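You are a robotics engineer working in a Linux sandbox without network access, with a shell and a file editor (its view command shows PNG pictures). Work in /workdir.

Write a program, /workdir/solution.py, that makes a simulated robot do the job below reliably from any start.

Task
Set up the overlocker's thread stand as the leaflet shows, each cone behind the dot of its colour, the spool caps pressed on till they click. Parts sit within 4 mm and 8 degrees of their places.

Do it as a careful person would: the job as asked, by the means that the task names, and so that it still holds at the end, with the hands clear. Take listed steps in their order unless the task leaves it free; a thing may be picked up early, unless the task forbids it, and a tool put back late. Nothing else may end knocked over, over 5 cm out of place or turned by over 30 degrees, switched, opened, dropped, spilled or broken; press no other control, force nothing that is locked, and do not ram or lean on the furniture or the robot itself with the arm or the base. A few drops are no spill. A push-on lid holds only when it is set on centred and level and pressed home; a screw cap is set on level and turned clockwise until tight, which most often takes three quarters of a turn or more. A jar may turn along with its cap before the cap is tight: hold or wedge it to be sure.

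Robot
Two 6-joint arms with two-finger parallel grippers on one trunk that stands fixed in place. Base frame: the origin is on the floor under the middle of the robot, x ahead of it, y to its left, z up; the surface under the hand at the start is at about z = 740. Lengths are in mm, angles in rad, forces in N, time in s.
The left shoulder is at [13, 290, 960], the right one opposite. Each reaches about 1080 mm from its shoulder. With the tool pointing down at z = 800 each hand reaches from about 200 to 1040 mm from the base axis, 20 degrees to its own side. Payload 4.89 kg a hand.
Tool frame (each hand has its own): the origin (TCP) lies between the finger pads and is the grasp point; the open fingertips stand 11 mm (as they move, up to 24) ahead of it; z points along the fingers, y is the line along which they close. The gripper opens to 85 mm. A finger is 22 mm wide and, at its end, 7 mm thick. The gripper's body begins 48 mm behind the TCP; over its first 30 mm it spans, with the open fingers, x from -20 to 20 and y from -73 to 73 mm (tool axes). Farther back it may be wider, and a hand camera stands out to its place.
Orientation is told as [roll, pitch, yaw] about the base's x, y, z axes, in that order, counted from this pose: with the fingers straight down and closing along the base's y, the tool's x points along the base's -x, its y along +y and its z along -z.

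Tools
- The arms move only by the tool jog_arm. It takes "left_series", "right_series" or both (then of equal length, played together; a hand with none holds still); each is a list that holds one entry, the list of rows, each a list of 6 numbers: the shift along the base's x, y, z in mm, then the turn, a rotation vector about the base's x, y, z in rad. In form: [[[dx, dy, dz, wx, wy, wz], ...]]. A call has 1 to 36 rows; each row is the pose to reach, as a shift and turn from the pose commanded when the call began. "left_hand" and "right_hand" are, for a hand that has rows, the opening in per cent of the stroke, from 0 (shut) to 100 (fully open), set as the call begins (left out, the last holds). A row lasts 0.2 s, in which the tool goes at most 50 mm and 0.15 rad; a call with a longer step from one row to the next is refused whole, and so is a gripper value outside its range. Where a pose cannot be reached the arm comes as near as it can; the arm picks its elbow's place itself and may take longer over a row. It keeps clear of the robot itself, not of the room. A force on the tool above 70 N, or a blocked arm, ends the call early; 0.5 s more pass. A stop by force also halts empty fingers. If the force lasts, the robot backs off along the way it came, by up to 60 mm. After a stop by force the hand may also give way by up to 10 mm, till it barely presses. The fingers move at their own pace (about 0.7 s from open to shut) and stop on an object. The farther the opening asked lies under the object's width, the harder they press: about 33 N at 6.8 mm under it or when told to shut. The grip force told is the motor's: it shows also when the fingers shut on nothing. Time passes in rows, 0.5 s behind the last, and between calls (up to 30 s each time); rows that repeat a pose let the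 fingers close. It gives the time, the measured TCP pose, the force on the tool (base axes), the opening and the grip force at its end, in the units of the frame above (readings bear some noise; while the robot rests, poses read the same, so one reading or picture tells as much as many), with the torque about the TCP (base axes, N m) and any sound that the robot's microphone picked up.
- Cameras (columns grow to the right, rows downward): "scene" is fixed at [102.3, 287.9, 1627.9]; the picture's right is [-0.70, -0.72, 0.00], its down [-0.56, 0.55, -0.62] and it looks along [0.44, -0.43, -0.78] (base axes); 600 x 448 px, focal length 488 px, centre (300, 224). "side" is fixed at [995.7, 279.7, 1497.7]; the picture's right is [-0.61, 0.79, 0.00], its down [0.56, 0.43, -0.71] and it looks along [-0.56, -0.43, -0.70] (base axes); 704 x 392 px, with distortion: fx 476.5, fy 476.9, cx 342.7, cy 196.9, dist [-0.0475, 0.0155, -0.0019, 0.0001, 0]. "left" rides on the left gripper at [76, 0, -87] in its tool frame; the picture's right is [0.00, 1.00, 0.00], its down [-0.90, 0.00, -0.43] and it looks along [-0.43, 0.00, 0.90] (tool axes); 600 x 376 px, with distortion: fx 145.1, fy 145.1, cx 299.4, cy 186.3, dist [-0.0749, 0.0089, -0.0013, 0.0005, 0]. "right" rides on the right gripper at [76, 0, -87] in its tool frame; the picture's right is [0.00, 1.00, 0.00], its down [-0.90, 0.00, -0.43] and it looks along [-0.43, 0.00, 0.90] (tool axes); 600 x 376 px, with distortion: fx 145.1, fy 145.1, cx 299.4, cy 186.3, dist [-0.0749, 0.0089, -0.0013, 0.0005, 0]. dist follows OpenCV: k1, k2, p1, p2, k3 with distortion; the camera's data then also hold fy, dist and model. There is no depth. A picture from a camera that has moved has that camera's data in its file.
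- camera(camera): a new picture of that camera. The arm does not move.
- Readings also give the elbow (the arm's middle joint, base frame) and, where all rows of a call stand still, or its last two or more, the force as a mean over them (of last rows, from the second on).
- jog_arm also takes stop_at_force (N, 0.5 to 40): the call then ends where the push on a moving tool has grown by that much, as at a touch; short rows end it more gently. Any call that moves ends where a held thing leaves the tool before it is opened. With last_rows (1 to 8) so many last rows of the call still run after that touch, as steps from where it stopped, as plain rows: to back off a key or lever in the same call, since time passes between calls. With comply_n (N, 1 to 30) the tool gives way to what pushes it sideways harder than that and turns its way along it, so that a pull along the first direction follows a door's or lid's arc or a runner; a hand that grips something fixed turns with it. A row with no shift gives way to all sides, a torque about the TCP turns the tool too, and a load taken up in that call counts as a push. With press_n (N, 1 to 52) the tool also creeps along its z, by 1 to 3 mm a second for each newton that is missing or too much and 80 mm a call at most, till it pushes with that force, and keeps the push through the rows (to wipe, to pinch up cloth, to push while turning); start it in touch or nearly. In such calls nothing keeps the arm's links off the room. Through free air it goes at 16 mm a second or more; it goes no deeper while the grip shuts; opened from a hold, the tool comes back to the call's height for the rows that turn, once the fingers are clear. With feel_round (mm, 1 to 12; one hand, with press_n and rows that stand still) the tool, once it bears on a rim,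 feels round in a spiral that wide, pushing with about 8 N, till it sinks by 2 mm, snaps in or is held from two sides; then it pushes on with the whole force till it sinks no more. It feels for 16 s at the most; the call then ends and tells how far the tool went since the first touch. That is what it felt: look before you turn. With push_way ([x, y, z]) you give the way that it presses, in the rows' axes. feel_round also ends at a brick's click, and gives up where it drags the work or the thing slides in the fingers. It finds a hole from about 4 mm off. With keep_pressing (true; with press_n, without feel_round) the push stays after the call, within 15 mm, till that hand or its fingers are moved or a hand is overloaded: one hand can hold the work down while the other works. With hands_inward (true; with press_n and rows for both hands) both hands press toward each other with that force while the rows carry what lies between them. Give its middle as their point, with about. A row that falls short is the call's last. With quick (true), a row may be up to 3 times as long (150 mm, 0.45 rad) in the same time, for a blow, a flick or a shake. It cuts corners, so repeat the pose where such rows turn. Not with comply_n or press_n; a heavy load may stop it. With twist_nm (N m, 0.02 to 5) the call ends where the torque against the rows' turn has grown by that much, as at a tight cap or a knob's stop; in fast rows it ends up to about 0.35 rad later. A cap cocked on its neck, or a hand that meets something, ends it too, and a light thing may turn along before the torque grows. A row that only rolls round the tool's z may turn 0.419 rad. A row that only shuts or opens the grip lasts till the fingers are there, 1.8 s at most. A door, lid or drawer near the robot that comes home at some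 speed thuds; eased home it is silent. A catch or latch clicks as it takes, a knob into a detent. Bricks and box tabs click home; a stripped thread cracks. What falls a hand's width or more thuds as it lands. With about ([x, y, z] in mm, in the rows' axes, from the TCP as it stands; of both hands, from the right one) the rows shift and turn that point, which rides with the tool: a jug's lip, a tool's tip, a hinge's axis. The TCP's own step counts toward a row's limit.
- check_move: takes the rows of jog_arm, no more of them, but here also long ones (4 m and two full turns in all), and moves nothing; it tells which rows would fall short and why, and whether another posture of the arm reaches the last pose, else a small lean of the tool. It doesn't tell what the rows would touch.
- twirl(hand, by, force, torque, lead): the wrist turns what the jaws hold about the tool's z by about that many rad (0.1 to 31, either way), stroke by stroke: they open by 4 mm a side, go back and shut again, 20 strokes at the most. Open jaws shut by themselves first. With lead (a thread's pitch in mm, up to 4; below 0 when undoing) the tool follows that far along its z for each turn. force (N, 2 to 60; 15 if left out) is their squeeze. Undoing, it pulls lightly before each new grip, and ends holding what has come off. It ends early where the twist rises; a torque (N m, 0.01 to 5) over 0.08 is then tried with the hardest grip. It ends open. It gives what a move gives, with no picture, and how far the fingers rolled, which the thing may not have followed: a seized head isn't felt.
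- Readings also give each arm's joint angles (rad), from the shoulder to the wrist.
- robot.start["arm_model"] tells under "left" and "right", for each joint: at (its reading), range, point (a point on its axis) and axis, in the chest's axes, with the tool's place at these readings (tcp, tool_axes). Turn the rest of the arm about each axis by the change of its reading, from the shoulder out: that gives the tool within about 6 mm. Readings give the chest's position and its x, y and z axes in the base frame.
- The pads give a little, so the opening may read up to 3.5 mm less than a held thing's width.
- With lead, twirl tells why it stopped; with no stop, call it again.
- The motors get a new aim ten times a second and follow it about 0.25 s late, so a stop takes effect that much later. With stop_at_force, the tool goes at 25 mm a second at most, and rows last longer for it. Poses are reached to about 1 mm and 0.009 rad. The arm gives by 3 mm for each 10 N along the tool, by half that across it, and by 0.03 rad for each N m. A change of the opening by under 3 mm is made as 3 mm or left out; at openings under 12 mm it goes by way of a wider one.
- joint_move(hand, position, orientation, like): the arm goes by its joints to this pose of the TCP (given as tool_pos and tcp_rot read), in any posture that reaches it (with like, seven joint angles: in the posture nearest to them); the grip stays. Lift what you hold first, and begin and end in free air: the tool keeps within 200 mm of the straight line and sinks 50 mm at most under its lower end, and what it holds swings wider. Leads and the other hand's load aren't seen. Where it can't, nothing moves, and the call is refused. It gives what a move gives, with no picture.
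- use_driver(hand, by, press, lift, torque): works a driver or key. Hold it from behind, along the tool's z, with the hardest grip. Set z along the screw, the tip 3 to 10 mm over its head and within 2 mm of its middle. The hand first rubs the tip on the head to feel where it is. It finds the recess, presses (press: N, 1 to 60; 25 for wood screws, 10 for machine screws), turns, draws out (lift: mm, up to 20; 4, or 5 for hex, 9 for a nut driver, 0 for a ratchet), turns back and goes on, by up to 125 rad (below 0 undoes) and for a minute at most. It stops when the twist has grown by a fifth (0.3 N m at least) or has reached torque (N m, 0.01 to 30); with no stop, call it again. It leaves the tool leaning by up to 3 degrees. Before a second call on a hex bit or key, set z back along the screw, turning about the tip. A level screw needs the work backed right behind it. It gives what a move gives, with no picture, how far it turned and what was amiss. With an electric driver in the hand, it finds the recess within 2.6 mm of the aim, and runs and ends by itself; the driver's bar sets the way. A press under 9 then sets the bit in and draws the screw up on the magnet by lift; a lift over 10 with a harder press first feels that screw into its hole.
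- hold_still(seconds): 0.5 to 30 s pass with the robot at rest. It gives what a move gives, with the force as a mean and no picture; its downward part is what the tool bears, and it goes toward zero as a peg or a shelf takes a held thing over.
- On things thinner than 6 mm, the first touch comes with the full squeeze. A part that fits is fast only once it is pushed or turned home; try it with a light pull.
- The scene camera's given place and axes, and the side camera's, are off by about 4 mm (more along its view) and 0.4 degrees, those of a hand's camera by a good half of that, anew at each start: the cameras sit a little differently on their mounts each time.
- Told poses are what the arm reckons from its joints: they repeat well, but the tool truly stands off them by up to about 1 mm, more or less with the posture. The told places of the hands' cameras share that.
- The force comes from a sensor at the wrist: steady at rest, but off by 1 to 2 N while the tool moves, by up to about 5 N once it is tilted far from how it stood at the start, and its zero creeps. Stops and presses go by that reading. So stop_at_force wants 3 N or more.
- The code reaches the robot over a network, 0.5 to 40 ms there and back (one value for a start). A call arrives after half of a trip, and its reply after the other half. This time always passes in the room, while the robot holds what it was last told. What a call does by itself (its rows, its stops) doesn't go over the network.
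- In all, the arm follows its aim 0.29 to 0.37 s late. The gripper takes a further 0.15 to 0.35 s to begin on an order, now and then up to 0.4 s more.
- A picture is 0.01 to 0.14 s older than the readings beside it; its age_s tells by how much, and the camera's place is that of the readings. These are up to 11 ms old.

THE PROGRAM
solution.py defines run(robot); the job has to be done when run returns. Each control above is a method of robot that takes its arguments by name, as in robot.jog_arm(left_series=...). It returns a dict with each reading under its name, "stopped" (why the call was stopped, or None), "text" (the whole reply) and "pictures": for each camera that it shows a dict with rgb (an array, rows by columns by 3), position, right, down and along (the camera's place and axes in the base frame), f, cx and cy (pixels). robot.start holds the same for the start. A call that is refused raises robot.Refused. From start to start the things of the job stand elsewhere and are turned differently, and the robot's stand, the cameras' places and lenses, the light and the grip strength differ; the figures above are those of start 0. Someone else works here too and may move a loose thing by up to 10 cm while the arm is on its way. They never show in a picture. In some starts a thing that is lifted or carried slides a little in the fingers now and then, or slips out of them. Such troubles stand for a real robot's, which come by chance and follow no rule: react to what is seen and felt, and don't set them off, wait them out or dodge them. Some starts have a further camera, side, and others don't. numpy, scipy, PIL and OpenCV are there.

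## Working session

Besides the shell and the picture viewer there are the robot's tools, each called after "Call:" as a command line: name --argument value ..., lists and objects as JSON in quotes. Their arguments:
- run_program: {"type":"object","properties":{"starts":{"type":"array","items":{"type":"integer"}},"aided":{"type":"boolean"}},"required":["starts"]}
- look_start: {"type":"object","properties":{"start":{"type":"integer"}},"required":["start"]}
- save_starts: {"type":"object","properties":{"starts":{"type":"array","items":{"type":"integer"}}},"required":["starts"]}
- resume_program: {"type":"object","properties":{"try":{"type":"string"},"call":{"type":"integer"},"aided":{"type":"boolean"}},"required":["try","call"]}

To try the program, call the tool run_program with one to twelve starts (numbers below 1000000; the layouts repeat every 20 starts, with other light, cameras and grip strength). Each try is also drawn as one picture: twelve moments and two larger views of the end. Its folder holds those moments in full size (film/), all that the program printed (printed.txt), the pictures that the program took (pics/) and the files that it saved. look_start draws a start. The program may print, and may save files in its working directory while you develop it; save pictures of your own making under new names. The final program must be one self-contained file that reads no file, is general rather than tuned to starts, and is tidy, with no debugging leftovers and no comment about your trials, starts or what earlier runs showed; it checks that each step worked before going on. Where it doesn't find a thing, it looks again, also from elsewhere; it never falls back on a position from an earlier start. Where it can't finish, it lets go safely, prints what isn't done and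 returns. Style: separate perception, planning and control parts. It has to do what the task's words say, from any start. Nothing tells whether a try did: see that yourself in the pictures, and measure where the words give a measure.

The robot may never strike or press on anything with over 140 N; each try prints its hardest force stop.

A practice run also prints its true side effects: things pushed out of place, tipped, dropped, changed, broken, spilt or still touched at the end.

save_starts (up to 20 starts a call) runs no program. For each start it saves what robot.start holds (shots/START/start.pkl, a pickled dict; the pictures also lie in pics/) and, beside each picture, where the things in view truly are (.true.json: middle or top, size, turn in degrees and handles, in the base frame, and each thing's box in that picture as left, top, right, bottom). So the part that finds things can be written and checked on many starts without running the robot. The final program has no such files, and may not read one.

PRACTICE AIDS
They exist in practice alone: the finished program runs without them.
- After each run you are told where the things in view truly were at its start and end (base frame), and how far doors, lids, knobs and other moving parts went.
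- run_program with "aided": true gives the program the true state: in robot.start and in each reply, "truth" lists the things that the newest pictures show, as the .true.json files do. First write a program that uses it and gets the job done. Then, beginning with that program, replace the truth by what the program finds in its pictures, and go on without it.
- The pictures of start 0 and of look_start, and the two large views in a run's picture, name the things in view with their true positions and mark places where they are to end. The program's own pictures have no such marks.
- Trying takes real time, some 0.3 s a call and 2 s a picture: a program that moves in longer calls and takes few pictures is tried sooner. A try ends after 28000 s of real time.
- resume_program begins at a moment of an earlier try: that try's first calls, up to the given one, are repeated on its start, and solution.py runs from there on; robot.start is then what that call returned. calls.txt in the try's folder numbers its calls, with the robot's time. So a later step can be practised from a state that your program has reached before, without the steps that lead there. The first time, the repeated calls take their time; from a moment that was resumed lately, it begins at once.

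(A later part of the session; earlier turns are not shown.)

```bash
cd /workdir; cat src/a_geometry.py src/b_view.py
```

```text
"""Sets up an overlocker's thread stand with a two-armed robot.

The order is the leaflet's: spindles, cone holders, cones, spool caps, mast, thread guide.
Lengths are in mm, angles in rad, forces in N.

  Geometry    poses and the shapes of the parts and of the hand
  Perception  finds the shapes in the hand cameras' pictures and measures their poses
  Planning    chooses grips and paths
  Control     moves the arms, by sight and by touch
  Job         the steps of the leaflet, their checks and the ways out of mishaps
"""
import contextlib
import functools
import itertools
import re
from dataclasses import dataclass

import cv2
import numpy as np
from scipy.spatial.transform import Rotation

# ======================================================================================
# Geometry
# ======================================================================================

X, Y, Z = np.eye(3)


def unit(v):
    return v / np.maximum(np.linalg.norm(v, axis=-1, keepdims=True), 1e-9)


def turn(vector):
    return Rotation.from_rotvec(vector).as_matrix()


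def turn_between(a, b):
    """The shortest turn that takes the direction a to the direction b."""
    axis = np.cross(a, b)
    if np.linalg.norm(axis) < 1e-6:
        axis = np.cross(a, X if abs(a[0]) < 0.9 else Y)
    return turn(unit(axis) * angle_between(a, b))


def angle_between(a, b):
    return float(np.arccos(np.clip(a @ b, -1, 1)))


def wrap(angle):
    return (angle + np.pi) % (2 * np.pi) - np.pi


class Pose:
    """A position p and a rotation matrix R."""

    def __init__(self, p=(0, 0, 0), R=np.eye(3)):
        self.p = np.array(p, float)
        self.R = np.array(R, float)

    def __mul__(self, other):
        return Pose(self.apply(other.p), self.R @ other.R)

    def apply(self, points):
        return np.asarray(points) @ self.R.T + self.p

    def local(self, points):
        return (np.asarray(points) - self.p) @ self.R

    def inverse(self):
        return Pose(-self.p @ self.R, self.R.T)

    def shifted(self, shift):
        return Pose(self.p + shift, self.R)

    def at_height(self, z):
        return Pose([self.p[0], self.p[1], z], self.R)

    def turn_to(self, other):
        return Rotation.from_matrix(other.R @ self.R.T).as_rotvec()

    def toward(self, other, share):
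        return Pose(self.p + share * (other.p - self.p), turn(share * self.turn_to(other)) @ self.R)

    @property
    def axis(self):
        return self.R[:, 2]

    @property
    def yaw(self):
        return float(np.arctan2(self.R[1, 0], self.R[0, 0]))


def line(a, b, step):
    """Evenly spread points between a and b, and the direction at each."""
    a, b = np.asarray(a, float), np.asarray(b, float)
    count = max(1, round(np.linalg.norm(b - a) / step))
    shares = (np.arange(count) + 0.5) / count
    return a + shares[:, None] * (b - a), np.tile(unit(b - a), (count, 1))


def ring(radius, height, count):
    """Evenly spread points on a circle round the z axis, and the direction at each."""
    angles = np.arange(count) * 2 * np.pi / count
    cos, sin = np.cos(angles), np.sin(angles)
    return (np.c_[radius * cos, radius * sin, np.full(count, height)],
            np.c_[-sin, cos, np.zeros(count)])


def stacked(pieces):
    """Joins a list of equally built tuples of arrays into one such tuple."""
    return tuple(np.concatenate(column) for column in zip(*pieces))


class Lathe:
    """A solid turned round the z axis.

    The profile runs outward along the bottom, up the outside and back in, as rows of
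    (radius, height, whether that corner shows as an edge, material up to the next corner).
    """
    CELL = 0.2

    def __init__(self, profile):
        self.corners = np.array([row[:2] for row in profile], float)
        self.materials = [row[3] for row in profile]
        self.creases = [ring(r, h, int(12 + 1.5 * r)) for r, h, sharp, _ in profile if sharp]
        radius, height = self.corners.max(0)
        self.low, self.high = np.array([-radius, -radius, 0]), np.array([radius, radius, height])
        section = np.zeros((int(height / self.CELL) + 12, int(radius / self.CELL) + 12), np.uint8)
        cv2.fillPoly(section, [np.round(self.corners / self.CELL + [0, 5]).astype(np.int32)], 1)
        self.section = cv2.erode(section, np.ones((5, 5), np.uint8)) > 0

    def faces(self):
        for a, b, material in zip(self.corners, np.roll(self.corners, -1, 0), self.materials):
            yield a, b, unit(np.array([b[1] - a[1], a[0] - b[0]])), material

    def contains(self, points):
        rows, columns = self.section.shape
        column = (np.hypot(points[..., 0], points[..., 1]) / self.CELL + 0.5).astype(int)
        row = (points[..., 2] / self.CELL + 5.5).astype(int)
        return self.section[np.clip(row, 0, rows - 1), np.minimum(column, columns - 1)]

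    def edges(self, eye):
        found = list(self.creases)
        distance, bearing = np.hypot(eye[0], eye[1]), np.arctan2(eye[1], eye[0])
        for (r0, h0), (r1, h1), (out, up), _ in self.faces():
            if out < 0.3 or abs(h1 - h0) < 5:
                continue
            cos = (out * r0 - up * (eye[2] - h0)) / (out * distance + 1e-9)
            if abs(cos) < 1:
                for angle in bearing + np.arccos(cos) * np.array([-1, 1]):
                    way = np.array([np.cos(angle), np.sin(angle), 0])
                    found.append(line(r0 * way + h0 * Z, r1 * way + h1 * Z, 3))
        return stacked(found)

    def patches(self):
        for a, b, (out, up), material in self.faces():
            if material:
                for radius, height in line(a, b, 12)[0]:
                    points = ring(radius, height, 10)[0]
                    normals = out * unit(points * [1, 1, 0]) + up * Z
                    yield points, normals, np.full(len(points), material)


class Block:
    """A box along the axes."""

    def __init__(self, low, high, material=None, step=7):
        self.low, self.high = np.minimum(low, high) * 1.0, np.maximum(low, high) * 1.0
        self.material = material
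        self.corners = np.array(list(itertools.product(*zip(self.low, self.high))))
        self.creases = stacked([line(a, b, min(step, np.linalg.norm(b - a) / 2))
                                for a, b in itertools.combinations(self.corners, 2)
                                if np.count_nonzero(a != b) == 1])

    def contains(self, points, margin=-0.3):
        return np.all((points > self.low - margin) & (points < self.high + margin), axis=-1)

    def edges(self, eye):
        return self.creases

    def patches(self):
        if not self.material:
            return
        for axis, side in itertools.product(range(3), (-1, 1)):
            ticks = [line([a], [b], 25)[0][:, 0] for a, b in zip(self.low, self.high)]
            ticks[axis] = [self.high[axis] if side > 0 else self.low[axis]]
            points = np.array(list(itertools.product(*ticks)))
            yield (points, np.tile(side * np.eye(3)[axis], (len(points), 1)),
                   np.full(len(points), self.material))


class Mark:
    """A round or square outline without bulk that faces up: a dot, a hole's mouth, an eye."""

    def __init__(self, middle, radius, material=None, square=False):
        self.low = self.high = np.array(middle, float)
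        self.material = material
        if square:
            corners = radius * np.array([X + Y, Y - X, -X - Y, X - Y])
            points, ways = stacked([line(a, b, 3) for a, b in zip(corners, np.roll(corners, 1, 0))])
        else:
            points, ways = ring(radius, 0, 12)
        self.creases = points + middle, ways

    def contains(self, points):
        return np.zeros(points.shape[:-1], bool)

    def edges(self, eye):
        return self.creases

    def patches(self):
        if self.material:
            points = self.low + 0.7 * (self.creases[0][::2] - self.low)
            yield points, np.tile(Z, (len(points), 1)), np.full(len(points), self.material)


class Shape:
    """The form of a thing. Its origin is the middle of its foot as it stands upright."""

    def __init__(self, name, solids, handling=None, step=3.0):
        self.name, self.solids, self.handling = name, solids, handling
        self.round = isinstance(solids[0], Lathe)
        self.low = np.min([solid.low for solid in solids], axis=0)
        self.high = np.max([solid.high for solid in solids], axis=0)
        self.height = self.high[2]
        self.middle = self.height / 2 * Z
        patches = [patch for solid in solids for patch in solid.patches()]
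        self.patches = stacked(patches) if patches else None
        self.skin = self._skin(step)
        self.radius = np.linalg.norm(self.skin - self.middle, axis=1).max()

    def contains(self, points):
        inside = np.zeros(points.shape[:-1], bool)
        near = np.all((points > self.low) & (points < self.high), axis=-1)
        inside[near] = np.any([solid.contains(points[near]) for solid in self.solids], axis=0)
        return inside

    def encloses(self, points):
        """Which points lie within the shape's box or, of a round one, its cylinder."""
        inside = np.all((points > self.low - 1) & (points < self.high + 1), axis=-1)
        if self.round:
            inside &= np.hypot(points[:, 0], points[:, 1]) < self.high[0] + 1
        return inside

    def edges(self, eye):
        """Points on the edges and outlines that an eye there may see, with their directions."""
        return stacked([solid.edges(eye) for solid in self.solids])

    def _skin(self, step):
        """Points spread over the surface."""
        points = []
        for solid in self.solids:
            if isinstance(solid, Lathe):
                for a, b, _, _ in solid.faces():
                    points += [ring(r, h, int(2 * r) + 1)[0] for r, h in [a, *line(a, b, step)[0]]]
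            elif isinstance(solid, Block):
                ticks = [np.linspace(a, b, int((b - a) / step) + 2)
                         for a, b in zip(solid.low, solid.high)]
                grid = np.stack(np.meshgrid(*ticks), -1).reshape(-1, 3)
                points.append(grid[~solid.contains(grid)])
            else:
                points.append(solid.creases[0])
        return np.concatenate(points)


@dataclass(frozen=True)
class Handling:
    """How a part is held, and how it behaves when it is let go."""
    lowest: float           # from above, the fingers come down to this height over its foot
    width: float            # what lies between the pads then
    waist: float            # from the side or from below it is held at this height
    girth: float            # what lies between the pads then
    spare: float            # the jaws open this much wider
    rests: tuple = ()       # the angles from upright at which it can lie
    rights: tuple = ()      # the angles from which it settles upright on the table
    spins: tuple = tuple(np.arange(24) * np.pi / 12)  # the ways the jaws may close across it


COLOURS = ("blue", "red", "green", "yellow")
SLOTS = (-96, -32, 32, 96)  # the places along the base's y; the dots lie toward its -x
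SPINDLE_X, DOT_X, MAST_X = -8, -42, 36
BASE_HEIGHT, HOLE_DEPTH, MAT_THICKNESS = 24, 18, 9
RACK_HOLES = (-90, -45, 0, 45, 90)


def base_shape(dots=("coloured",) * 4):
    return Shape("base", [
        Block((-52, -135, 0), (52, 135, BASE_HEIGHT), "white"),
        Mark((MAST_X, 0, BASE_HEIGHT), 5.3, square=True),
        *[Mark((SPINDLE_X, y, BASE_HEIGHT), 5.4) for y in SLOTS],
        *[Mark((DOT_X, y, BASE_HEIGHT), 6.5, dot) for y, dot in zip(SLOTS, dots)]])


def cone_shape(colour):
    return Shape(colour + " cone", [Lathe([
        (19, 0, True, "pale"), (22.6, 0, True, None), (22.6, 3, True, None), (18.5, 3, False, None),
        (19.9, 5, True, None), (20.5, 8, False, colour), (19, 56, False, colour),
        (14.6, 61, True, None), (15, 66, True, "pale"), (11.5, 66, True, None)])],
        Handling(34, 39.5, 33, 40.5, 22, rests=(1.64, np.pi), rights=(0, 0.2)))


RACK = Shape("rack", [Block((-18, -108, 0), (18, 108, 16), "metal"),
                      *[Mark((0, y, 16), 5.5) for y in RACK_HOLES]])
SPINDLE = Shape("spindle", [Lathe([
    (0, 0, False, "metal"), (5, 0, True, "metal"), (5, 84, True, "dark"), (5, 96, True, "dark"),
    (0, 96, False, None)])],
    Handling(57, 10, 48, 10, 17, rests=(np.pi / 2,)))
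HOLDER = Shape("cone holder", [Lathe([
    (5.3, 0, True, "grey"), (22, 0, True, None), (22, 4, True, "grey"), (10.8, 4, True, "grey"),
    (10.8, 17, False, "grey"), (8.5, 26, True, None), (5.3, 26, True, None)])],
    Handling(7, 21.6, 2, 44, 22, rests=(2.12, np.pi), rights=(0, 0.3, 0.6)))
CONES = {colour: cone_shape(colour) for colour in COLOURS}
CAP = Shape("spool cap", [Lathe([
    (5.2, 0, True, "dark"), (9, 0, False, None), (10.6, 3, False, None), (10.6, 7, False, "dark"),
    (16, 7, True, None), (16, 10, True, "dark"), (10, 10, True, "dark"), (9.6, 22, True, "dark"),
    (0, 22, False, None), (0, 14, False, None), (5.2, 14, False, None)])],
    Handling(11.5, 20, 8.5, 32, 22, rests=(0.79, 2.03, np.pi), rights=(0, 0.2, 0.4)))
MAST = Shape("mast", [Block((-5, -5, 0), (5, 5, 150), "metal", step=4)],
             Handling(112, 10, 75, 10, 17, rests=(np.pi / 2,), spins=tuple(np.arange(4) * np.pi / 2)))
GUIDE = Shape("thread guide", [
    Block((-11, -11, 0), (11, 11, 20), "white", step=4), Block((-6, -104, 0), (6, 104, 12), "white"),
    *[Mark((SPINDLE_X - MAST_X, y, 4), 5.5, "coloured") for y in SLOTS]],
    Handling(3, 22, 10, 22, 24, rights=(0,), spins=(-np.pi / 2, np.pi / 2)))

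DOWN = np.diag([-1.0, 1.0, -1.0])   # the tool's axes: fingers down, closing along the base's y
CAMERA = np.array([76.0, 0, -87])   # in the tool frame


def fingertip_depth(gap):
    """How far the fingertips stand ahead of the TCP; they swing on links 57 mm long."""
    return 24 - 57 + np.sqrt(57 ** 2 - (gap / 2 - 5.4) ** 2)


def hand_blocks(gap):
    """The fingers, their links and the palm, in the tool frame."""
    tip, half = fingertip_depth(gap), gap / 2
    blocks = [((-20, -40, -50), (20, 40, -85))]
    for side in (-1, 1):
        blocks += [((-11, side * half, tip), (11, side * (half + 7.5), tip - 8)),
                   ((-11, side * half, tip - 7), (11, side * (half + 14), tip - 40)),
                   ((-20, side * (half - 1), tip - 38), (20, side * (half + 20), -80)),
                   ((-14, side * (half + 10), tip - 40), (14, side * (half + 36), tip - 60)),
                   ((-20, side * 20, -48), (20, side * (0.3 * gap + 55), -85))]
    return [Block(low, high) for low, high in blocks]


@functools.lru_cache(maxsize=None)
def hand_skin(gap):
    """Points all over the hand, its camera and its wrist, in the tool frame."""
    behind = [Block((-38, -40, -80), (38, 40, -170)), Block((52, -23, -74), (106, 23, -122)),
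              Block((-58, -58, -170), (58, 58, -290))]
    return np.r_[Shape("fingers", hand_blocks(gap), step=7).skin, Shape("wrist", behind, step=12).skin]


def resting(shape, angle, yaw, level):
< truncated lines 356-375 >
...0), (-0.08, 0.1), (-0.1, 0.08)),
}


@dataclass(eq=False)
class Thing:
    shape: Shape
    pose: Pose
    score: float = 0.0

    @property
    def centre(self):
        return self.pose.apply(self.shape.middle)

    def skin(self):
        return self.pose.apply(self.shape.skin)

    def distance(self, other):
        return float(np.linalg.norm(self.centre - other.centre))

    def overlaps(self, other):
        """Whether a good part of one lies within the other, which two real things cannot do."""
        if self.distance(other) > self.shape.radius + other.shape.radius:
            return False
        return any(a.shape.encloses(a.pose.local(b.pose.apply(b.shape.skin[::7]))).mean() > 0.25
                   for a, b in ((self, other), (other, self)))


def white_of(rgb):
    """The colour of white things: the less reddish half of the picture's bright pixels."""
    pixels = rgb[::4, ::4].reshape(-1, 3) + 1
    pixels = pixels[pixels.max(1) <= max(250, np.percentile(pixels.max(1), 50))]
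    pixels = pixels[pixels.sum(1) >= np.percentile(pixels.sum(1), 65)]
    warmth = pixels[:, 0] / pixels[:, 2]
    return np.median(pixels[warmth <= np.median(warmth)], axis=0)


def sample(image, pixels):
    """The image's values at an array of (column, row) places; zero outside of it."""
    flat = pixels.reshape(-1, 2).astype(np.float32)
    padded = np.pad(flat, ((0, 1000 - len(flat) % 1000), (0, 0))).reshape(-1, 1000, 2)
    values = cv2.remap(image, padded, None, cv2.INTER_LINEAR)
    return values.reshape(-1, *image.shape[2:])[:len(flat)].reshape(pixels.shape[:-1] + image.shape[2:])


class View:
    """One picture of a hand camera, with the camera's pose and the hand that is in the way."""

    def __init__(self, picture, tool, gap, mount=Pose()):
        axes = np.array([picture["right"], picture["down"], picture["along"]], float).T
        self.told = Pose(picture["position"], Rotation.from_matrix(axes).as_matrix())
        self.camera = self.told * mount
        self.tool, self.hand = tool, hand_blocks(gap)
        self.focal = np.float32([picture["f"], picture.get("fy", picture["f"])])
        self.middle = np.float32([picture["cx"], picture["cy"]])
        self.distortion = [float(k) for k in picture.get("dist", np.zeros(5))]
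        rgb = np.asarray(picture["rgb"], np.float32)
        self.image = rgb / white_of(rgb)
        self._prepare_edges()
        self._prepare_materials()
        self._prepare_clear_area()

    def _prepare_edges(self):
        """Maps the colour gradient, and its doubled direction faded out where it is weak."""
        smooth = cv2.GaussianBlur(self.image, (0, 0), 0.6)
        dx = cv2.Scharr(smooth, cv2.CV_32F, 1, 0) / 32
        dy = cv2.Scharr(smooth, cv2.CV_32F, 0, 1) / 32
        self.gradient = dx, dy
        self.level = smooth.mean(2) + 0.1
        xx, yy, xy = ((a * b).sum(2) / self.level ** 2 for a, b in ((dx, dx), (dy, dy), (dx, dy)))
        self.noise = 0.03 + float(np.median(np.sqrt(xx + yy)))
        self.direction = np.dstack([xx - yy, 2 * xy]) / (xx + yy + self.noise ** 2)[..., None]

    def _prepare_materials(self):
        smooth = cv2.GaussianBlur(self.image, (0, 0), 0.8)
        logs = np.log(smooth + 0.03)
        features = np.dstack([smooth.mean(2), logs[..., 0] - logs[..., 1], logs[..., 2] - logs[..., 1]])
        self.maps = {name: cv2.inRange(features, *np.transpose(ranges)) / np.float32(255)
                     for name, ranges in MATERIALS.items()}
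        self.maps["coloured"] = sum(self.maps[colour] for colour in COLOURS).clip(0, 1)
        self.maps["edge"] = np.linalg.norm(self.direction, axis=2) ** 2

    def _prepare_clear_area(self):
        self.clear = np.zeros(self.level.shape, np.float32)
        self.clear[3:-3, 3:-3] = 1
        self.framed = self.clear.copy()
        for block in self.hand:
            pixels = self.project(self.tool.apply(np.r_[block.corners, block.creases[0]]))
            cv2.fillConvexPoly(self.clear, cv2.convexHull(pixels.round().astype(np.int32)), 0)
        self.clear = cv2.erode(self.clear, np.ones((5, 5), np.uint8))

    def project(self, points):
        inside = self.camera.local(points).astype(np.float32)
        depth = np.maximum(inside[..., 2], 1)
        x, y = inside[..., 0] / depth, inside[..., 1] / depth
        k1, k2, p1, p2, k3 = self.distortion
        r2 = np.minimum(x * x + y * y, 9)
        radial = 1 + r2 * (k1 + r2 * (k2 + r2 * k3))
        return np.stack([x * radial + 2 * p1 * x * y + p2 * (r2 + 2 * x * x),
                         y * radial + 2 * p2 * x * y + p1 * (r2 + 2 * y * y)],
                        -1) * self.focal + self.middle

    def sees(self, points, things):
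        """Which points are in the picture and hidden neither by the hand nor by the things."""
        pixels = self.project(points)
        seen = sample(self.framed, pixels) > 0.99
        rays = self.camera.p - points
        lengths = np.linalg.norm(rays, axis=1, keepdims=True)
        rays = rays / lengths
        beside_hand = sample(self.clear, pixels) > 0.99
        beyond_hand = self.tool.local(points)[:, 2] > 30
        seen &= beside_hand | ~beyond_hand
        steps = np.r_[1:30:1.5, 30:210:3.0]
        trails = points[:, None] + np.minimum(steps, lengths - 30)[..., None] * rays[:, None]
        for thing in things:
            passing = np.linalg.norm(np.cross(thing.centre - points, rays), axis=1)
            test = seen & (passing < thing.shape.radius)
            if test.any():
                seen[test] = ~thing.shape.contains(thing.pose.local(trails[test])).any(1)
        test = seen & ~beside_hand
        for block in self.hand if test.any() else ():
            seen[test] &= ~block.contains(self.tool.local(trails[test]), margin=1.0).any(1)
        return seen

    def outline(self, thing, others):
        """The thing's visible edge points, and the edges' normals there in the picture."""
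        points, ways = thing.shape.edges(thing.pose.local(self.camera.p))
        points, ways = thing.pose.apply(points), ways @ thing.pose.R.T
        seen = self.sees(points, [thing, *others])
        points, ways = points[seen], ways[seen]
        along = unit(self.project(points + ways) - self.project(points - ways))
        return points, along[:, ::-1] * [-1, 1]

    def faces(self, thing, others):
        """Points on the thing's visible faces, and their materials."""
        points, normals, materials = thing.shape.patches
        points, normals = thing.pose.apply(points), normals @ thing.pose.R.T
        seen = (unit(self.camera.p - points) * normals).sum(1) > 0.25
        seen[seen] = self.sees(points[seen], [thing, *others])
        return points[seen], materials[seen]

    def match(self, points, normals, reach):
        """How far along each normal the picture's edge lies, in pixels, and how distinct it is."""
        offsets = np.arange(-reach - 0.25, reach + 0.3, 0.25)
        pixels = self.project(points)[:, None] + offsets[:, None] * normals[:, None]
        across = sum(sample(d, pixels) * normals[:, None, i, None] for i, d in enumerate(self.gradient))
        strength = np.linalg.norm(across, axis=2)
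        strength = cv2.GaussianBlur(strength, (5, 1), 1.5) / sample(self.level, pixels).mean(1)[:, None]
        before, here, after = strength[:, :-2], strength[:, 1:-1], strength[:, 2:]
        merit = (here >= before) * (here > after) * np.sqrt(here) * np.exp(-(offsets[1:-1] / reach) ** 2)
        best = np.arange(len(points)), merit.argmax(1)
        bend = np.minimum(before[best] - 2 * here[best] + after[best], -1e-9)
        found = offsets[1:-1][best[1]] + 0.25 * np.clip((before - after)[best] / (2 * bend), -1, 1)
        return found, (merit[best] > 0) * here[best] ** 2 / (here[best] ** 2 + (2 * self.noise) ** 2)

    def slopes(self, points, normals):
        """How many pixels along its normal each point moves per mm along the base's axes."""
        moves = self.project(points[:, None] + np.eye(3)) - self.project(points[:, None] - np.eye(3))
        return (moves * normals[:, None]).sum(2) / 2


def rate(thing, views, others=(), shifts=np.zeros((1, 3))):
    """How well the pictures show the thing, from 0 to 1, for each of some small shifts of it."""
    edges, colours = [], {}
    for view in views:
        points, normals = view.outline(thing, others)
        doubled = np.c_[normals[:, 0] ** 2 - normals[:, 1] ** 2, 2 * normals.prod(1)]
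        edges.append((sample(view.direction, view.project(shifts[:, None] + points)) * doubled).sum(2))
        points, materials = view.faces(thing, others)
        for name in set(materials):
            pixels = view.project(shifts[:, None] + points[materials == name])
            colours.setdefault(name, []).append(sample(view.maps[name], pixels))
    edges = np.hstack(edges)
    if edges.shape[1] < 15 or not colours:
        return np.zeros(len(shifts))
    shares = [(np.hstack(hits).sum(1) + 0.5) / (np.hstack(hits).shape[1] + 1) for hits in colours.values()]
    return edges.mean(1).clip(0) * np.prod(shares, axis=0) ** (0.5 / len(shares))


def robust_step(slopes, misses, weights, state, spread):
    """The least-squares change of the state that edge misses ask for, outliers set aside.

    The state is the deviation from what was expected, the spread that expectation's sigma.
    """
    step, scale = np.zeros(len(state)), 2.0
    for _ in range(5):
        trust = weights / (1 + ((misses - slopes @ step) / scale) ** 2) ** 2
        stiffness = slopes.T @ (trust[:, None] * slopes) + np.diag(spread ** -2.0)
        step = np.linalg.solve(stiffness, slopes.T @ (trust * misses) - state / spread ** 2)
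        scale = max(0.7, 0.6 * scale)
    return step


def nudged(pose, change, pivot, axes):
    """The pose shifted and turned about the pivot by six numbers that count along the axes."""
    rotation = turn(axes @ change[3:])
    return Pose(pivot + rotation @ (pose.p - pivot) + axes @ change[:3], rotation @ pose.R)


def lever_slopes(slopes, points, pivot, axes):
    return np.c_[slopes @ axes, np.cross(points - pivot, slopes) @ axes]


def refine(thing, views, spread, others=(), axes=np.eye(3), pivot=None, reaches=(4, 3, 2, 1.5, 1.5)):
    """The thing with its edges laid on the pictures' edges.

    The spread tells how freely it may shift along the axes and turn about them.
    """
    pivot = thing.centre if pivot is None else pivot
    state, fitted = np.zeros(6), thing
    for reach in reaches:
        rows = []
        for view in views:
            points, normals = view.outline(fitted, others)
            if len(points):
                slopes = lever_slopes(view.slopes(points, normals), points, pivot + axes @ state[:3], axes)
                rows.append((slopes, *view.match(points, normals, reach)))
        if not rows:
            break
        state += robust_step(*stacked(rows), state, np.array(spread, float))
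        fitted = Thing(thing.shape, nudged(thing.pose, state, pivot, axes))
    return Thing(thing.shape, fitted.pose, float(rate(fitted, views, others)[0]))


def calibrate(base, views):
    """Fits the base and the camera's mount to views from several sides; gives both."""
    spread = np.array([10, 10, 10, 0.004, 0.004, 0.1, 2, 2, 2, 0.004, 0.004, 0.004])
    state, fitted, mount = np.zeros(12), base, Pose()
    for reach in (5, 4, 3, 2, 1.5, 1.5, 1.5):
        rows = []
        for view in views:
            view.camera = view.told * mount
            points, normals = view.outline(fitted, ())
            slopes = view.slopes(points, normals)
            rows.append((np.c_[lever_slopes(slopes, points, fitted.centre, np.eye(3)),
                               -lever_slopes(slopes, points, view.camera.p, view.camera.R)],
                         *view.match(points, normals, reach)))
        state += robust_step(*stacked(rows), state, spread)
        fitted = Thing(base.shape, nudged(base.pose, state[:6], base.centre, np.eye(3)))
        mount = Pose(state[6:9], turn(state[9:]))
    fitted.score = min(float(rate(fitted, [view])[0]) for view in views)
    return fitted, mount


def probes_of(shape, stance):
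    """Points of the shape that show from above in that stance, by the map they should show on."""
    eye = stance.local(stance.apply(shape.middle) + [20, 30, 500])
    points, normals, materials = shape.patches
    upper = normals @ stance.R[2] > 0.3
    groups = {name: points[upper & (materials == name)] for name in set(materials[upper])}
    groups["edge"] = shape.edges(eye)[0]
    probes = {}
    for name, points in groups.items():
        trails = points[:, None] + np.arange(1, 40, 2.0)[:, None] * unit(eye - points)[:, None]
        points = points[~shape.contains(trails).any(1)]
        if len(points):
            probes[name] = stance.apply(points[::1 + len(points) // 30])
    return probes


def likely_poses(shape, views, stances, middle, reach, step, count):
    """A quick sweep over a grid for the places where colours and edges suggest the shape."""
    border = int(2 * shape.radius / step) + 2
    columns, rows = (np.broadcast_to(reach, 2) / step).astype(int)
    xs = middle[0] + step * np.arange(-columns - border, columns + border + 1)
    ys = middle[1] + step * np.arange(-rows - border, rows + border + 1)

    @functools.lru_cache(maxsize=None)
    def layer(name, height):
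        points = np.stack(np.meshgrid(xs, ys, [height], indexing="ij"), -1)[:, :, 0]
        shown = sum(sample(np.dstack([view.maps[name] * view.clear, view.clear]), view.project(points))
                    for view in views)
        return (shown[..., 0] + 0.03) / (shown[..., 1] + 0.1)

    found = []
    for stance in stances:
        promise = 1.0
        for name, points in probes_of(shape, stance).items():
            cells = np.round(points / step).astype(int) + [border, border, 0]
            promise = promise * sum(layer(name, k * step)[i:i + 2 * columns + 1, j:j + 2 * rows + 1]
                                    for i, j, k in cells) / len(cells)
        peaks = np.argwhere(promise >= cv2.dilate(promise, np.ones((7, 7))))
        for i, j in peaks[np.argsort(-promise[tuple(peaks.T)])[:count]]:
            found.append((promise[i, j], stance.shifted([xs[i + border], ys[j + border], 0])))
    return [pose for _, pose in sorted(found, key=lambda entry: -entry[0])[:count]]


def search(shape, views, stances, middle, reach, others=(), step=3.0, count=100):
    """Rough matches of the shape in any of the stances within reach of the middle, best first."""
    shifts = np.array(list(itertools.product(*[step * np.arange(-2, 2.1, 2 / 3)] * 2, [0])))
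    found = []
    for pose in likely_poses(shape, views, stances, middle, reach, step, count):
        thing = Thing(shape, pose)
        if not any(thing.overlaps(other) for other in others):
            scores = rate(thing, views, others, shifts)
            found.append(Thing(shape, pose.shifted(shifts[scores.argmax()]), scores.max()))
    return sorted(found, key=lambda thing: -thing.score)
```

```bash
cd /workdir; tail -8 src/a_geometry.py; head -18 src/b_view.py; cat src/c_scene.py src/d_plan.py
```

```text
              Block((-58, -58, -170), (58, 58, -290))]
    return np.r_[Shape("fingers", hand_blocks(gap), step=7).skin, Shape("wrist", behind, step=12).skin]


def resting(shape, angle, yaw, level):
    """The shape tipped over by the angle and lying on that level, its middle over the origin."""
    rotation = turn(yaw * Z) @ turn(angle * Y)
    return Pose(np.r_[-(rotation @ shape.middle)[:2], level - (shape.skin @ rotation[2]).min()], rotation)


# ======================================================================================
# Perception
# ======================================================================================

# Ranges of brightness, log(red / green) and log(blue / green) once the picture's white is 1.
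MATERIALS = {
    "blue": ((0.1, 1.2), (-0.5, 0.08), (0.13, 1.0)),
    "red": ((0.1, 1.2), (0.29, 1.5), (-0.2, 0.12)),
    "green": ((0.1, 1.2), (-0.8, -0.08), (-0.7, -0.08)),
    "yellow": ((0.15, 1.3), (0.03, 0.42), (-1.6, -0.28)),
    "dark": ((0.0, 0.42), (-0.1, 0.1), (-0.1, 0.1)),
    "grey": ((0.2, 0.8), (-0.14, 0.05), (-0.01, 0.14)),
    "metal": ((0.2, 1.3), (-0.1, 0.11), (-0.1, 0.1)),
    "pale": ((0.3, 2.0), (-0.15, 0.13), (-0.2, 0.15)),
    "white": ((0.5, 2.0), (-0.08, 0.1), (-0.1, 0.08)),
}


TABLE_LEVEL = 740
SURE, PLAUSIBLE = 0.5, 0.36                 # ratings
LEVEL = (4, 4, 0.7, 0.002, 0.002, 0.05)     # the spread of a thing that stands on a known level
FREE = (5, 5, 4, 0.15, 0.15, 0.1)           # and of one that may lean or lie


def all_round(count):
    return np.arange(count) * 2 * np.pi / count


def best_distinct(candidates, polish, count, threshold):
    """Polishes the leading candidates and keeps the best that are different things."""
    leading = []
    for candidate in candidates:
        if len(leading) < 2 * count + 6 and not any(
                candidate.distance(other) < 8 and angle_between(candidate.pose.axis, other.pose.axis) < 0.3
                for other in leading):
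            leading.append(candidate)
    kept = []
    for thing in sorted(map(polish, leading), key=lambda thing: -thing.score):
        if thing.score > threshold and not any(thing.overlaps(other) for other in kept):
            kept.append(thing)
    return kept[:count]


def find_base(views, middle, reach, shape, level):
    stances = [resting(shape, 0, yaw, level) for yaw in all_round(120)]
    candidates = search(shape, views, stances, middle, reach, step=4)
    found = best_distinct(candidates, lambda base: refine(base, views, (5, 5, 5, 0.002, 0.002, 0.05)), 1, 0.55)
    return found[0] if found else None


def read_dots(base, views):
    """The colours of the base's dots, in the order of its slots."""
    dots = base.pose.apply([ring(3, BASE_HEIGHT, 8)[0] + [DOT_X, y, 0] for y in SLOTS])
    votes = {colour: sum(sample(view.maps[colour] * view.clear, view.project(dots)).sum(1) for view in views)
             for colour in COLOURS}
    return max(itertools.permutations(COLOURS),
               key=lambda order: sum(votes[colour][slot] for slot, colour in enumerate(order)))


class Scene:
    """What is known to be on the table."""

    def __init__(self, base):
        self.base = base
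        self.level = base.pose.p[2]         # the top of the mat
        self.home = base.pose.p.copy()
        self.leaflet_x = self.home[0] + 130  # the leaflet leans back from no nearer than this
        self.rack = None
        self.loose = []
        self.fitted = []                    # (shape, pose on the base)
        self.mat = None                     # a polygon within the mat

    def stand(self, pose=None):
        """The base and the parts fitted on it."""
        pose = pose or self.base.pose
        return [Thing(self.base.shape, pose), *[Thing(shape, pose * seat) for shape, seat in self.fitted]]

    def things(self, but=None):
        return [thing for thing in (*self.stand(), self.rack, *self.loose) if thing not in (None, but)]

    def levels(self):
        return self.level, self.level - MAT_THICKNESS, self.level + BASE_HEIGHT

    def settle(self, thing, views, others, seats=()):
        """Measures a loose thing; one that is all but upright on a known level is taken to be so."""
        if thing.shape in (SPINDLE, MAST) and thing.pose.axis[2] > 0.99:
            return refine(thing, views, LEVEL, others)
        thing = refine(thing, views, FREE, others)
        foot = thing.pose.p[2]
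        level = min([*self.levels(), *[seat.p[2] for seat in seats]], key=lambda z: abs(z - foot))
        if angle_between(thing.pose.axis, Z) > 0.09 or abs(level - foot) > 4:
            return thing
        rotation = turn_between(thing.pose.axis, Z) @ thing.pose.R
        upright = Pose(np.r_[thing.centre[:2], level], rotation)
        return refine(Thing(thing.shape, upright), views, LEVEL, others, reaches=(3, 2, 1.5))

    def take_stock(self, views):
        """Finds the rack and the parts that stand about."""
        middle, reach = self.home[:2] - [60, 0], (240, 620)

        def standing(shape, count, yaws=(0,), levels=(self.level,), step=3.0):
            others = self.things()
            stances = [resting(shape, 0, yaw, level) for yaw in yaws for level in levels]
            candidates = search(shape, views, stances, middle, reach, others, step)
            return best_distinct(candidates, lambda thing: self.settle(thing, views, others), count, 0.42)

        for shape in CONES.values():
            self.loose += standing(shape, 1)
        self.loose += standing(GUIDE, 1, all_round(120))
        for self.rack in standing(RACK, 1, all_round(90)[:45], step=4):
            self.leaflet_x = self.rack.pose.p[0] + 80
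            self.loose += self.rods_in_rack(views)
        for shape in (HOLDER, CAP):
            self.loose += standing(shape, 4, levels=self.levels()[:2])
        flat = [thing.pose.p[:2] for thing in self.things()
                if abs(thing.pose.p[2] - self.level) < 3 and thing.shape is not HOLDER]
        self.mat = cv2.convexHull(np.float32([*flat, *self.base.skin()[:, :2]]))

    def rods_in_rack(self, views):
        others = self.things()
        pairs = [[refine(Thing(shape, hole), views, (1, 1, 0.7, 0.002, 0.002, 0.01), others, reaches=(2, 1.5))
                  for shape in (SPINDLE, MAST)] for hole in self.rack_holes()]
        tallest = max(pairs, key=lambda pair: pair[1].score - pair[0].score)
        return [pair[1] if pair is tallest else pair[0] for pair in pairs]

    def rack_holes(self):
        return [self.rack.pose * Pose((0, y, 0)) for y in RACK_HOLES] if self.rack else []

    def find_stray(self, shape, views, middle, reach, seats):
        """The best match for a part that may stand, lie or sit in any of the seats, or None."""
        others = self.things()
        postures = [(0, yaw) for yaw in all_round(1 if shape.round else 120)]
        for angle in shape.handling.rests:
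            postures += [(angle, yaw) for yaw in all_round(1 if angle == np.pi else int(24 + shape.radius))]
        stances = [resting(shape, angle, yaw, level) for angle, yaw in postures for level in self.levels()]
        if shape in (SPINDLE, MAST):
            stances += [resting(shape, np.pi / 2 + slope, yaw, self.level)
                        for slope in (-0.6, -0.3, 0.3, 0.6) for yaw in all_round(72)]
            seats = [*seats, *self.rack_holes()]
        seated = [refine(Thing(shape, seat), views, (1, 1, 1, 0.01, 0.01, 0.02), others) for seat in seats]
        candidates = [*search(shape, views, stances, middle, reach, others, count=200), *seated]
        candidates.sort(key=lambda thing: -thing.score)
        found = best_distinct(candidates, lambda thing: self.settle(thing, views, others, seats), 3, PLAUSIBLE)
        found = [thing for thing in found if thing.pose.axis[2] > 0.98 or thing.centre[2] < self.level + 60]
        return next((thing for thing in found if not any(map(thing.overlaps, self.loose))), None)

    def follow_base(self, views, load=None):
        """Measures the base anew; tells whether it was found about where it was."""
        others = [*self.things()[1:], *filter(None, [load])]
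        base = refine(self.base, views, (2, 2, 0.3, 0.001, 0.001, 0.01), others)
        if base.score < SURE or base.distance(self.base) > 4:
            return False
        self.base = base
        return True

    def find_moved_base(self, views):
        base = find_base(views, self.base.pose.p[:2], 160, self.base.shape, self.level)
        if base:
            self.base = refine(Thing(base.shape, base.pose.at_height(self.level)), views, LEVEL,
                               self.stand(base.pose)[1:])
        return base is not None


def measure_load(view, load, others, pivot):
    """The held part as the picture shows it; it may have slid, most likely downward."""
    slides = np.arange(-3, 22.0)[:, None] * -Z
    scores = rate(load, [view], others, slides) - 0.004 * np.abs(slides[:, 2])
    slid = Thing(load.shape, load.pose.shifted(slides[scores.argmax()]))
    across = unit(np.cross(view.tool.R[:, 1], Z))
    axes = np.c_[across, view.tool.R[:, 1], np.cross(across, view.tool.R[:, 1])]
    pitch = 0.01 if angle_between(view.tool.axis, -Z) < 0.5 else 0.05
    fitted = refine(slid, [view], (0.5, 0.15, 2, 0.002, pitch, 0.002), others, axes, pivot, (3, 2, 1.5))
    return fitted if fitted.score > 0.3 else load


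# ======================================================================================
# Planning
# ======================================================================================

MAX_TILT = 1.1      # of the tool from straight down
HOVER = 14          # between a part and the top of what it goes on or in


class Terrain:
    """The height of whatever stands on the table, as seen from above."""
    CELL = 2.0

    def __init__(self, scene, things, floor):
        self.corner = scene.home[:2] - [600, 900]
        self.floor, self.scene = floor, scene
        self.tops = np.zeros((550, 900), np.float32)
        for thing in things:
            skin = thing.skin()
            np.maximum.at(self.tops, self._cells(skin), skin[:, 2])
        self.widened = functools.lru_cache(maxsize=None)(self._widened)

    def _cells(self, points):
        cells = np.round((points[:, :2] - self.corner) / self.CELL).astype(int)
        return tuple(np.clip(cells, 0, np.array(self.tops.shape) - 1).T)

    def _widened(self, margin):
        size = 2 * round(margin / self.CELL) + 1
        return cv2.dilate(self.tops, cv2.getStructuringElement(cv2.MORPH_ELLIPSE, (size, size)))

    def depth(self, points, margin):
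        """How far the points must rise to pass over everything within the margin round them."""
        return float((np.maximum(self.widened(margin)[self._cells(points)], self.floor) - points[:, 2]).max())

    def depth_in_leaflet(self, points):
        """The same for the space where the leaflet may stand."""
        behind = points[:, 0] - self.scene.leaflet_x
        near = (behind > 0) & (np.abs(points[:, 1] - self.scene.home[1]) < 400)
        tops = self.scene.level + np.minimum(3.5 * behind[near], 265)
        return float((tops - points[near, 2]).max(initial=-1000))


class Workspace:
    """Rules of thumb for where one arm moves with ease."""

    def __init__(self, root, side):
        self.root, self.side = np.array(root, float), side

    def bearing(self, pose):
        return float(np.arctan2(pose.p[1] - self.root[1], pose.p[0] - self.root[0]))

    def swing_and_yaw(self, pose):
        """The tool's lean and its yaw, the yaw counted so that the wrist never winds up."""
        swing = turn_between(-Z, pose.axis)
        yaw = Pose(R=swing.T @ pose.R @ DOWN).yaw
        return Pose().turn_to(Pose(R=swing)), self.bearing(pose) + wrap(yaw - self.bearing(pose))

    def strain(self, pose):
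        """Zero where the arm is at ease, over 1 where it is stretched, cramped or wound too far."""
        wrist = pose.p - 242 * pose.axis - self.root
        outward = unit(wrist * [1, 1, 0])
        radius = wrist @ outward
        link = unit(np.cross(np.cross(Z, outward), -pose.axis))
        reach = np.linalg.norm(np.sqrt(max(radius ** 2 - 134 ** 2, 0)) * outward + wrist[2] * Z - 100 * link)
        wound = abs(self.swing_and_yaw(pose)[1] - self.bearing(pose))
        return max(0, (reach - 780) / 35, (320 - radius) / 70, (wound - 2.3) / 0.4)

    def between(self, start, end, step=25, turn_step=0.12):
        """Poses from the start to the end, both included, in even steps."""
        (swing0, yaw0), (swing1, yaw1) = self.swing_and_yaw(start), self.swing_and_yaw(end)
        turning = np.linalg.norm(swing1 - swing0) + abs(yaw1 - yaw0)
        count = int(max(np.linalg.norm(end.p - start.p) / step, turning / turn_step)) + 1
        return [Pose(start.p + share * (end.p - start.p),
                     turn(swing0 + share * (swing1 - swing0)) @ turn((yaw0 + share * (yaw1 - yaw0)) * Z) @ DOWN)
                for share in np.linspace(0, 1, count + 1)]

    def route(self, start, end, body, terrain, laden):
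        """A path that clears the terrain with the body's points; with a load, not higher than needed."""
        line_of_poses = self.between(start, end)
        shares = np.linspace(0, 1, len(line_of_poses))
        far = np.linalg.norm((end.p - start.p)[:2]) > 150
        best = None
        for bow in (0, -45, 45, -90) if laden and far else (0,):
            bows = bow * np.minimum(1, 4 * np.minimum(shares, 1 - shares))
            poses = [pose.shifted(aside * X) for pose, aside in zip(line_of_poses, bows)]
            need = np.array([pose.p[2] + 10 + max(terrain.depth(pose.apply(body), 8),
                                                  terrain.depth_in_leaflet(pose.apply(body))) for pose in poses])
            need = np.max([need, np.r_[need[1:], need[-1]], np.r_[need[0], need[:-1]]], axis=0)
            need = np.minimum(np.maximum.accumulate(need), np.maximum.accumulate(need[::-1])[::-1])
            heights = np.maximum(need, min(start.p[2], end.p[2]) if laden else [pose.p[2] for pose in poses])
            poses = [pose.at_height(z) for pose, z in zip(poses, heights)]
            cost = (heights.mean() + 0.2 * abs(bow) + 100 * max(map(self.strain, poses))
                    + max(0, terrain.scene.home[0] - 160 - min(pose.p[0] for pose in poses)))
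            if best is None or cost < best[0]:
                best = cost, poses
        return [*best[1], end]

    def viewpoints(self, point, distance, yaw, tilt, terrain, gap):
        """Tool poses from which the camera looks at the point, nearest to the wish first."""
        options = []
        for swerve, lean in itertools.product(wrap(all_round(12)), (0, -0.3, 0.3)):
            rotation = turn((yaw + swerve) * Z) @ turn(-(tilt + lean) * Y) @ DOWN
            pose = Pose(point - rotation @ (CAMERA + distance * Z), rotation)
            skin = pose.apply(hand_skin(gap))
            lift = max(0, 15 + terrain.depth(skin, 10), 15 + terrain.depth_in_leaflet(skin))
            pose = pose.shifted(lift * Z)
            if self.strain(pose) < 1:
                options.append((abs(swerve) + 3 * abs(lean) + lift / 60 + 2 * self.strain(pose), pose))
        return [pose for _, pose in sorted(options, key=lambda option: option[0])]


@dataclass(eq=False)
class Grip:
    """A way to hold a part: the tool's pose in the part's frame, but for a spin about its axis."""
    pose: Pose
    lean: float
    width: float
    opening: float
    from_above: bool


def grips_for(shape, angle):
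    """The grips that may suit a part whose axis is at that angle from upright."""
    rules = shape.handling
    for lean in np.pi / 16 * np.arange(-15, 17):
        rotation = turn(-lean * Y) @ DOWN
        way, sin, cos = rotation[:, 2], np.sin(lean), np.cos(lean)
        if abs(lean) < MAX_TILT:
            beyond = 12 * abs(sin)
            if angle > 1:
                beyond = min(beyond, rules.width / 2 - 1.2 - 11 * cos)
            tips = np.array([np.sign(lean) * beyond, 0, rules.lowest + 11 * abs(sin)])
            yield Grip(Pose(tips - fingertip_depth(rules.width) * way, rotation), lean,
                       rules.width, rules.width + rules.spare, True)
        elif rules.rests:
            tips = rules.waist * Z + min(6, rules.girth / 2 - 1.2) * way
            yield Grip(Pose(tips - fingertip_depth(rules.girth) * way, rotation), lean,
                       rules.girth, rules.girth + 20, False)


@dataclass
class Plan:
    """Where a part is picked and where it is let go, as tool poses in the part's frame."""
    grip: Grip
    pick: Pose
    place: Pose
    spot: Pose = None   # where it is set down on the mat, if it cannot go to its seat at once


class Planner:
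    """Chooses grips that the arm reaches and that keep the hand clear of everything."""

    def __init__(self, scene, workspace, reaches):
        self.scene, self.workspace, self.reaches = scene, workspace, reaches

    def holds(self, shape, pose, grip, terrain, rise):
        """The ways to hold the part in that pose with that grip, the best first."""
        options = []
        wish = -self.workspace.side * np.pi / 2 + wrap(2 * self.scene.base.pose.yaw) / 2
        for spin in shape.handling.spins:
            hold = Pose(R=turn(spin * Z)) * grip.pose
            tool = pose * hold
            tilt, roll = angle_between(tool.axis, -Z), abs(tool.R[2, 1])
            if tilt > MAX_TILT or roll > 0.45:
                continue
            strain = max(self.workspace.strain(tool), self.workspace.strain(tool.shifted(rise * Z)))
            skin = tool.apply(np.r_[hand_skin(grip.width), hand_skin(grip.opening)])
            if strain < 1 and terrain.depth(skin, 2) < 0:
                crowding = sum(terrain.depth(skin, margin) > 0 for margin in (4, 8, 14))
                swerve = abs(wrap(self.workspace.swing_and_yaw(tool)[1] - wish))
                options.append((2 * tilt + 6 * roll + crowding + 2 * strain + swerve
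                                + max(0, terrain.depth_in_leaflet(skin)) / 15, hold))
        return [hold for _, hold in sorted(options, key=lambda option: option[0])]

    def reachable(self, pose, holds, rise):
        return next((hold for hold in holds[:4] if self.reaches(pose * hold, rise)), None)

    def place_hold(self, shape, goal, grip, rise):
        terrain = Terrain(self.scene, self.scene.things(), self.scene.level)
        return self.reachable(goal, self.holds(shape, goal, grip, terrain, rise), rise)

    def plan(self, part, goal, rise):
        """A plan that takes the part to its seat, else one that lays it better, else None."""
        shape, angle = part.shape, angle_between(part.pose.axis, Z)
        others = self.scene.things(but=part)
        around = Terrain(self.scene, others, min(self.scene.level, part.skin()[:, 2].min()))
        elsewhere = Terrain(self.scene, others, self.scene.level)
        if angle > 1:
            around = self.terrain_round_lying(part, others)

        @functools.lru_cache(maxsize=None)
        def pick(grip):
            return self.reachable(part.pose, self.holds(shape, part.pose, grip, around, 60), 60)

        def by_tilt(end):
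            def worst(grip):
                return max(abs(angle - abs(grip.lean)) * (angle > 0.5), abs(end - abs(grip.lean)))
            return sorted((grip for grip in grips if worst(grip) < MAX_TILT), key=worst)

        grips = list(grips_for(shape, angle))
        for grip in by_tilt(0):
            holds = self.holds(shape, goal, grip, elsewhere, rise) if grip.from_above else []
            place = holds and pick(grip) and self.reachable(goal, holds, rise)
            if place:
                return Plan(grip, pick(grip), place)
        lying = sorted(rest for rest in shape.handling.rests if 1 < rest < min(3, angle + 0.7))
        for end in (*shape.handling.rights, *lying):
            for grip in by_tilt(end):
                landing = pick(grip) and self.landing(shape, grip, end, part.centre, elsewhere)
                if landing:
                    return Plan(grip, pick(grip), *landing)
        return None

    def terrain_round_lying(self, part, others):
        """What a part lies on is no lower than its underside, however its height was measured."""
        terrain = Terrain(self.scene, others, min(self.scene.level, part.skin()[:, 2].min()))
        underside = part.skin()[:, 2].min()
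        terrain.tops[np.abs(terrain.tops - underside) < 3] = underside
        return terrain

    def landing(self, shape, grip, angle, near, terrain):
        """A hold and a pose in which the part can be set down on a free piece of the mat, or None."""
        grid = [self.scene.home + [x, y, 0] for x in range(-200, 101, 20) for y in range(-400, 401, 20)]
        spots = [spot for spot in grid if cv2.pointPolygonTest(self.scene.mat, tuple(spot[:2]), True) > -5]

        def crowding(spot):
            return sum(terrain.depth(spot[None] + Z, margin) > 0 for margin in (30, 40, 56, 76))

        spots.sort(key=lambda spot: 150 * crowding(spot) + np.linalg.norm(spot - near)
                   + 300 * self.workspace.strain(Pose(spot + 60 * Z, DOWN)))
        next_grips = [other for other in grips_for(shape, angle) if 0.7 < abs(other.lean) < MAX_TILT]
        for spot, yaw in itertools.product(spots[:6], np.pi + all_round(8)):
            pose = resting(shape, angle, yaw if shape is not GUIDE else 0, spot[2]).shifted(spot * [1, 1, 0])
            if terrain.depth(pose.apply(shape.skin) + Z, 10) > 0:
                continue
            if angle > 1 and not any(self.holds(shape, pose, other, terrain, 60) for other in next_grips):
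                continue
            hold = self.reachable(pose, self.holds(shape, pose, grip, terrain, 60), 60)
            if hold:
                return hold, pose
        return None
```

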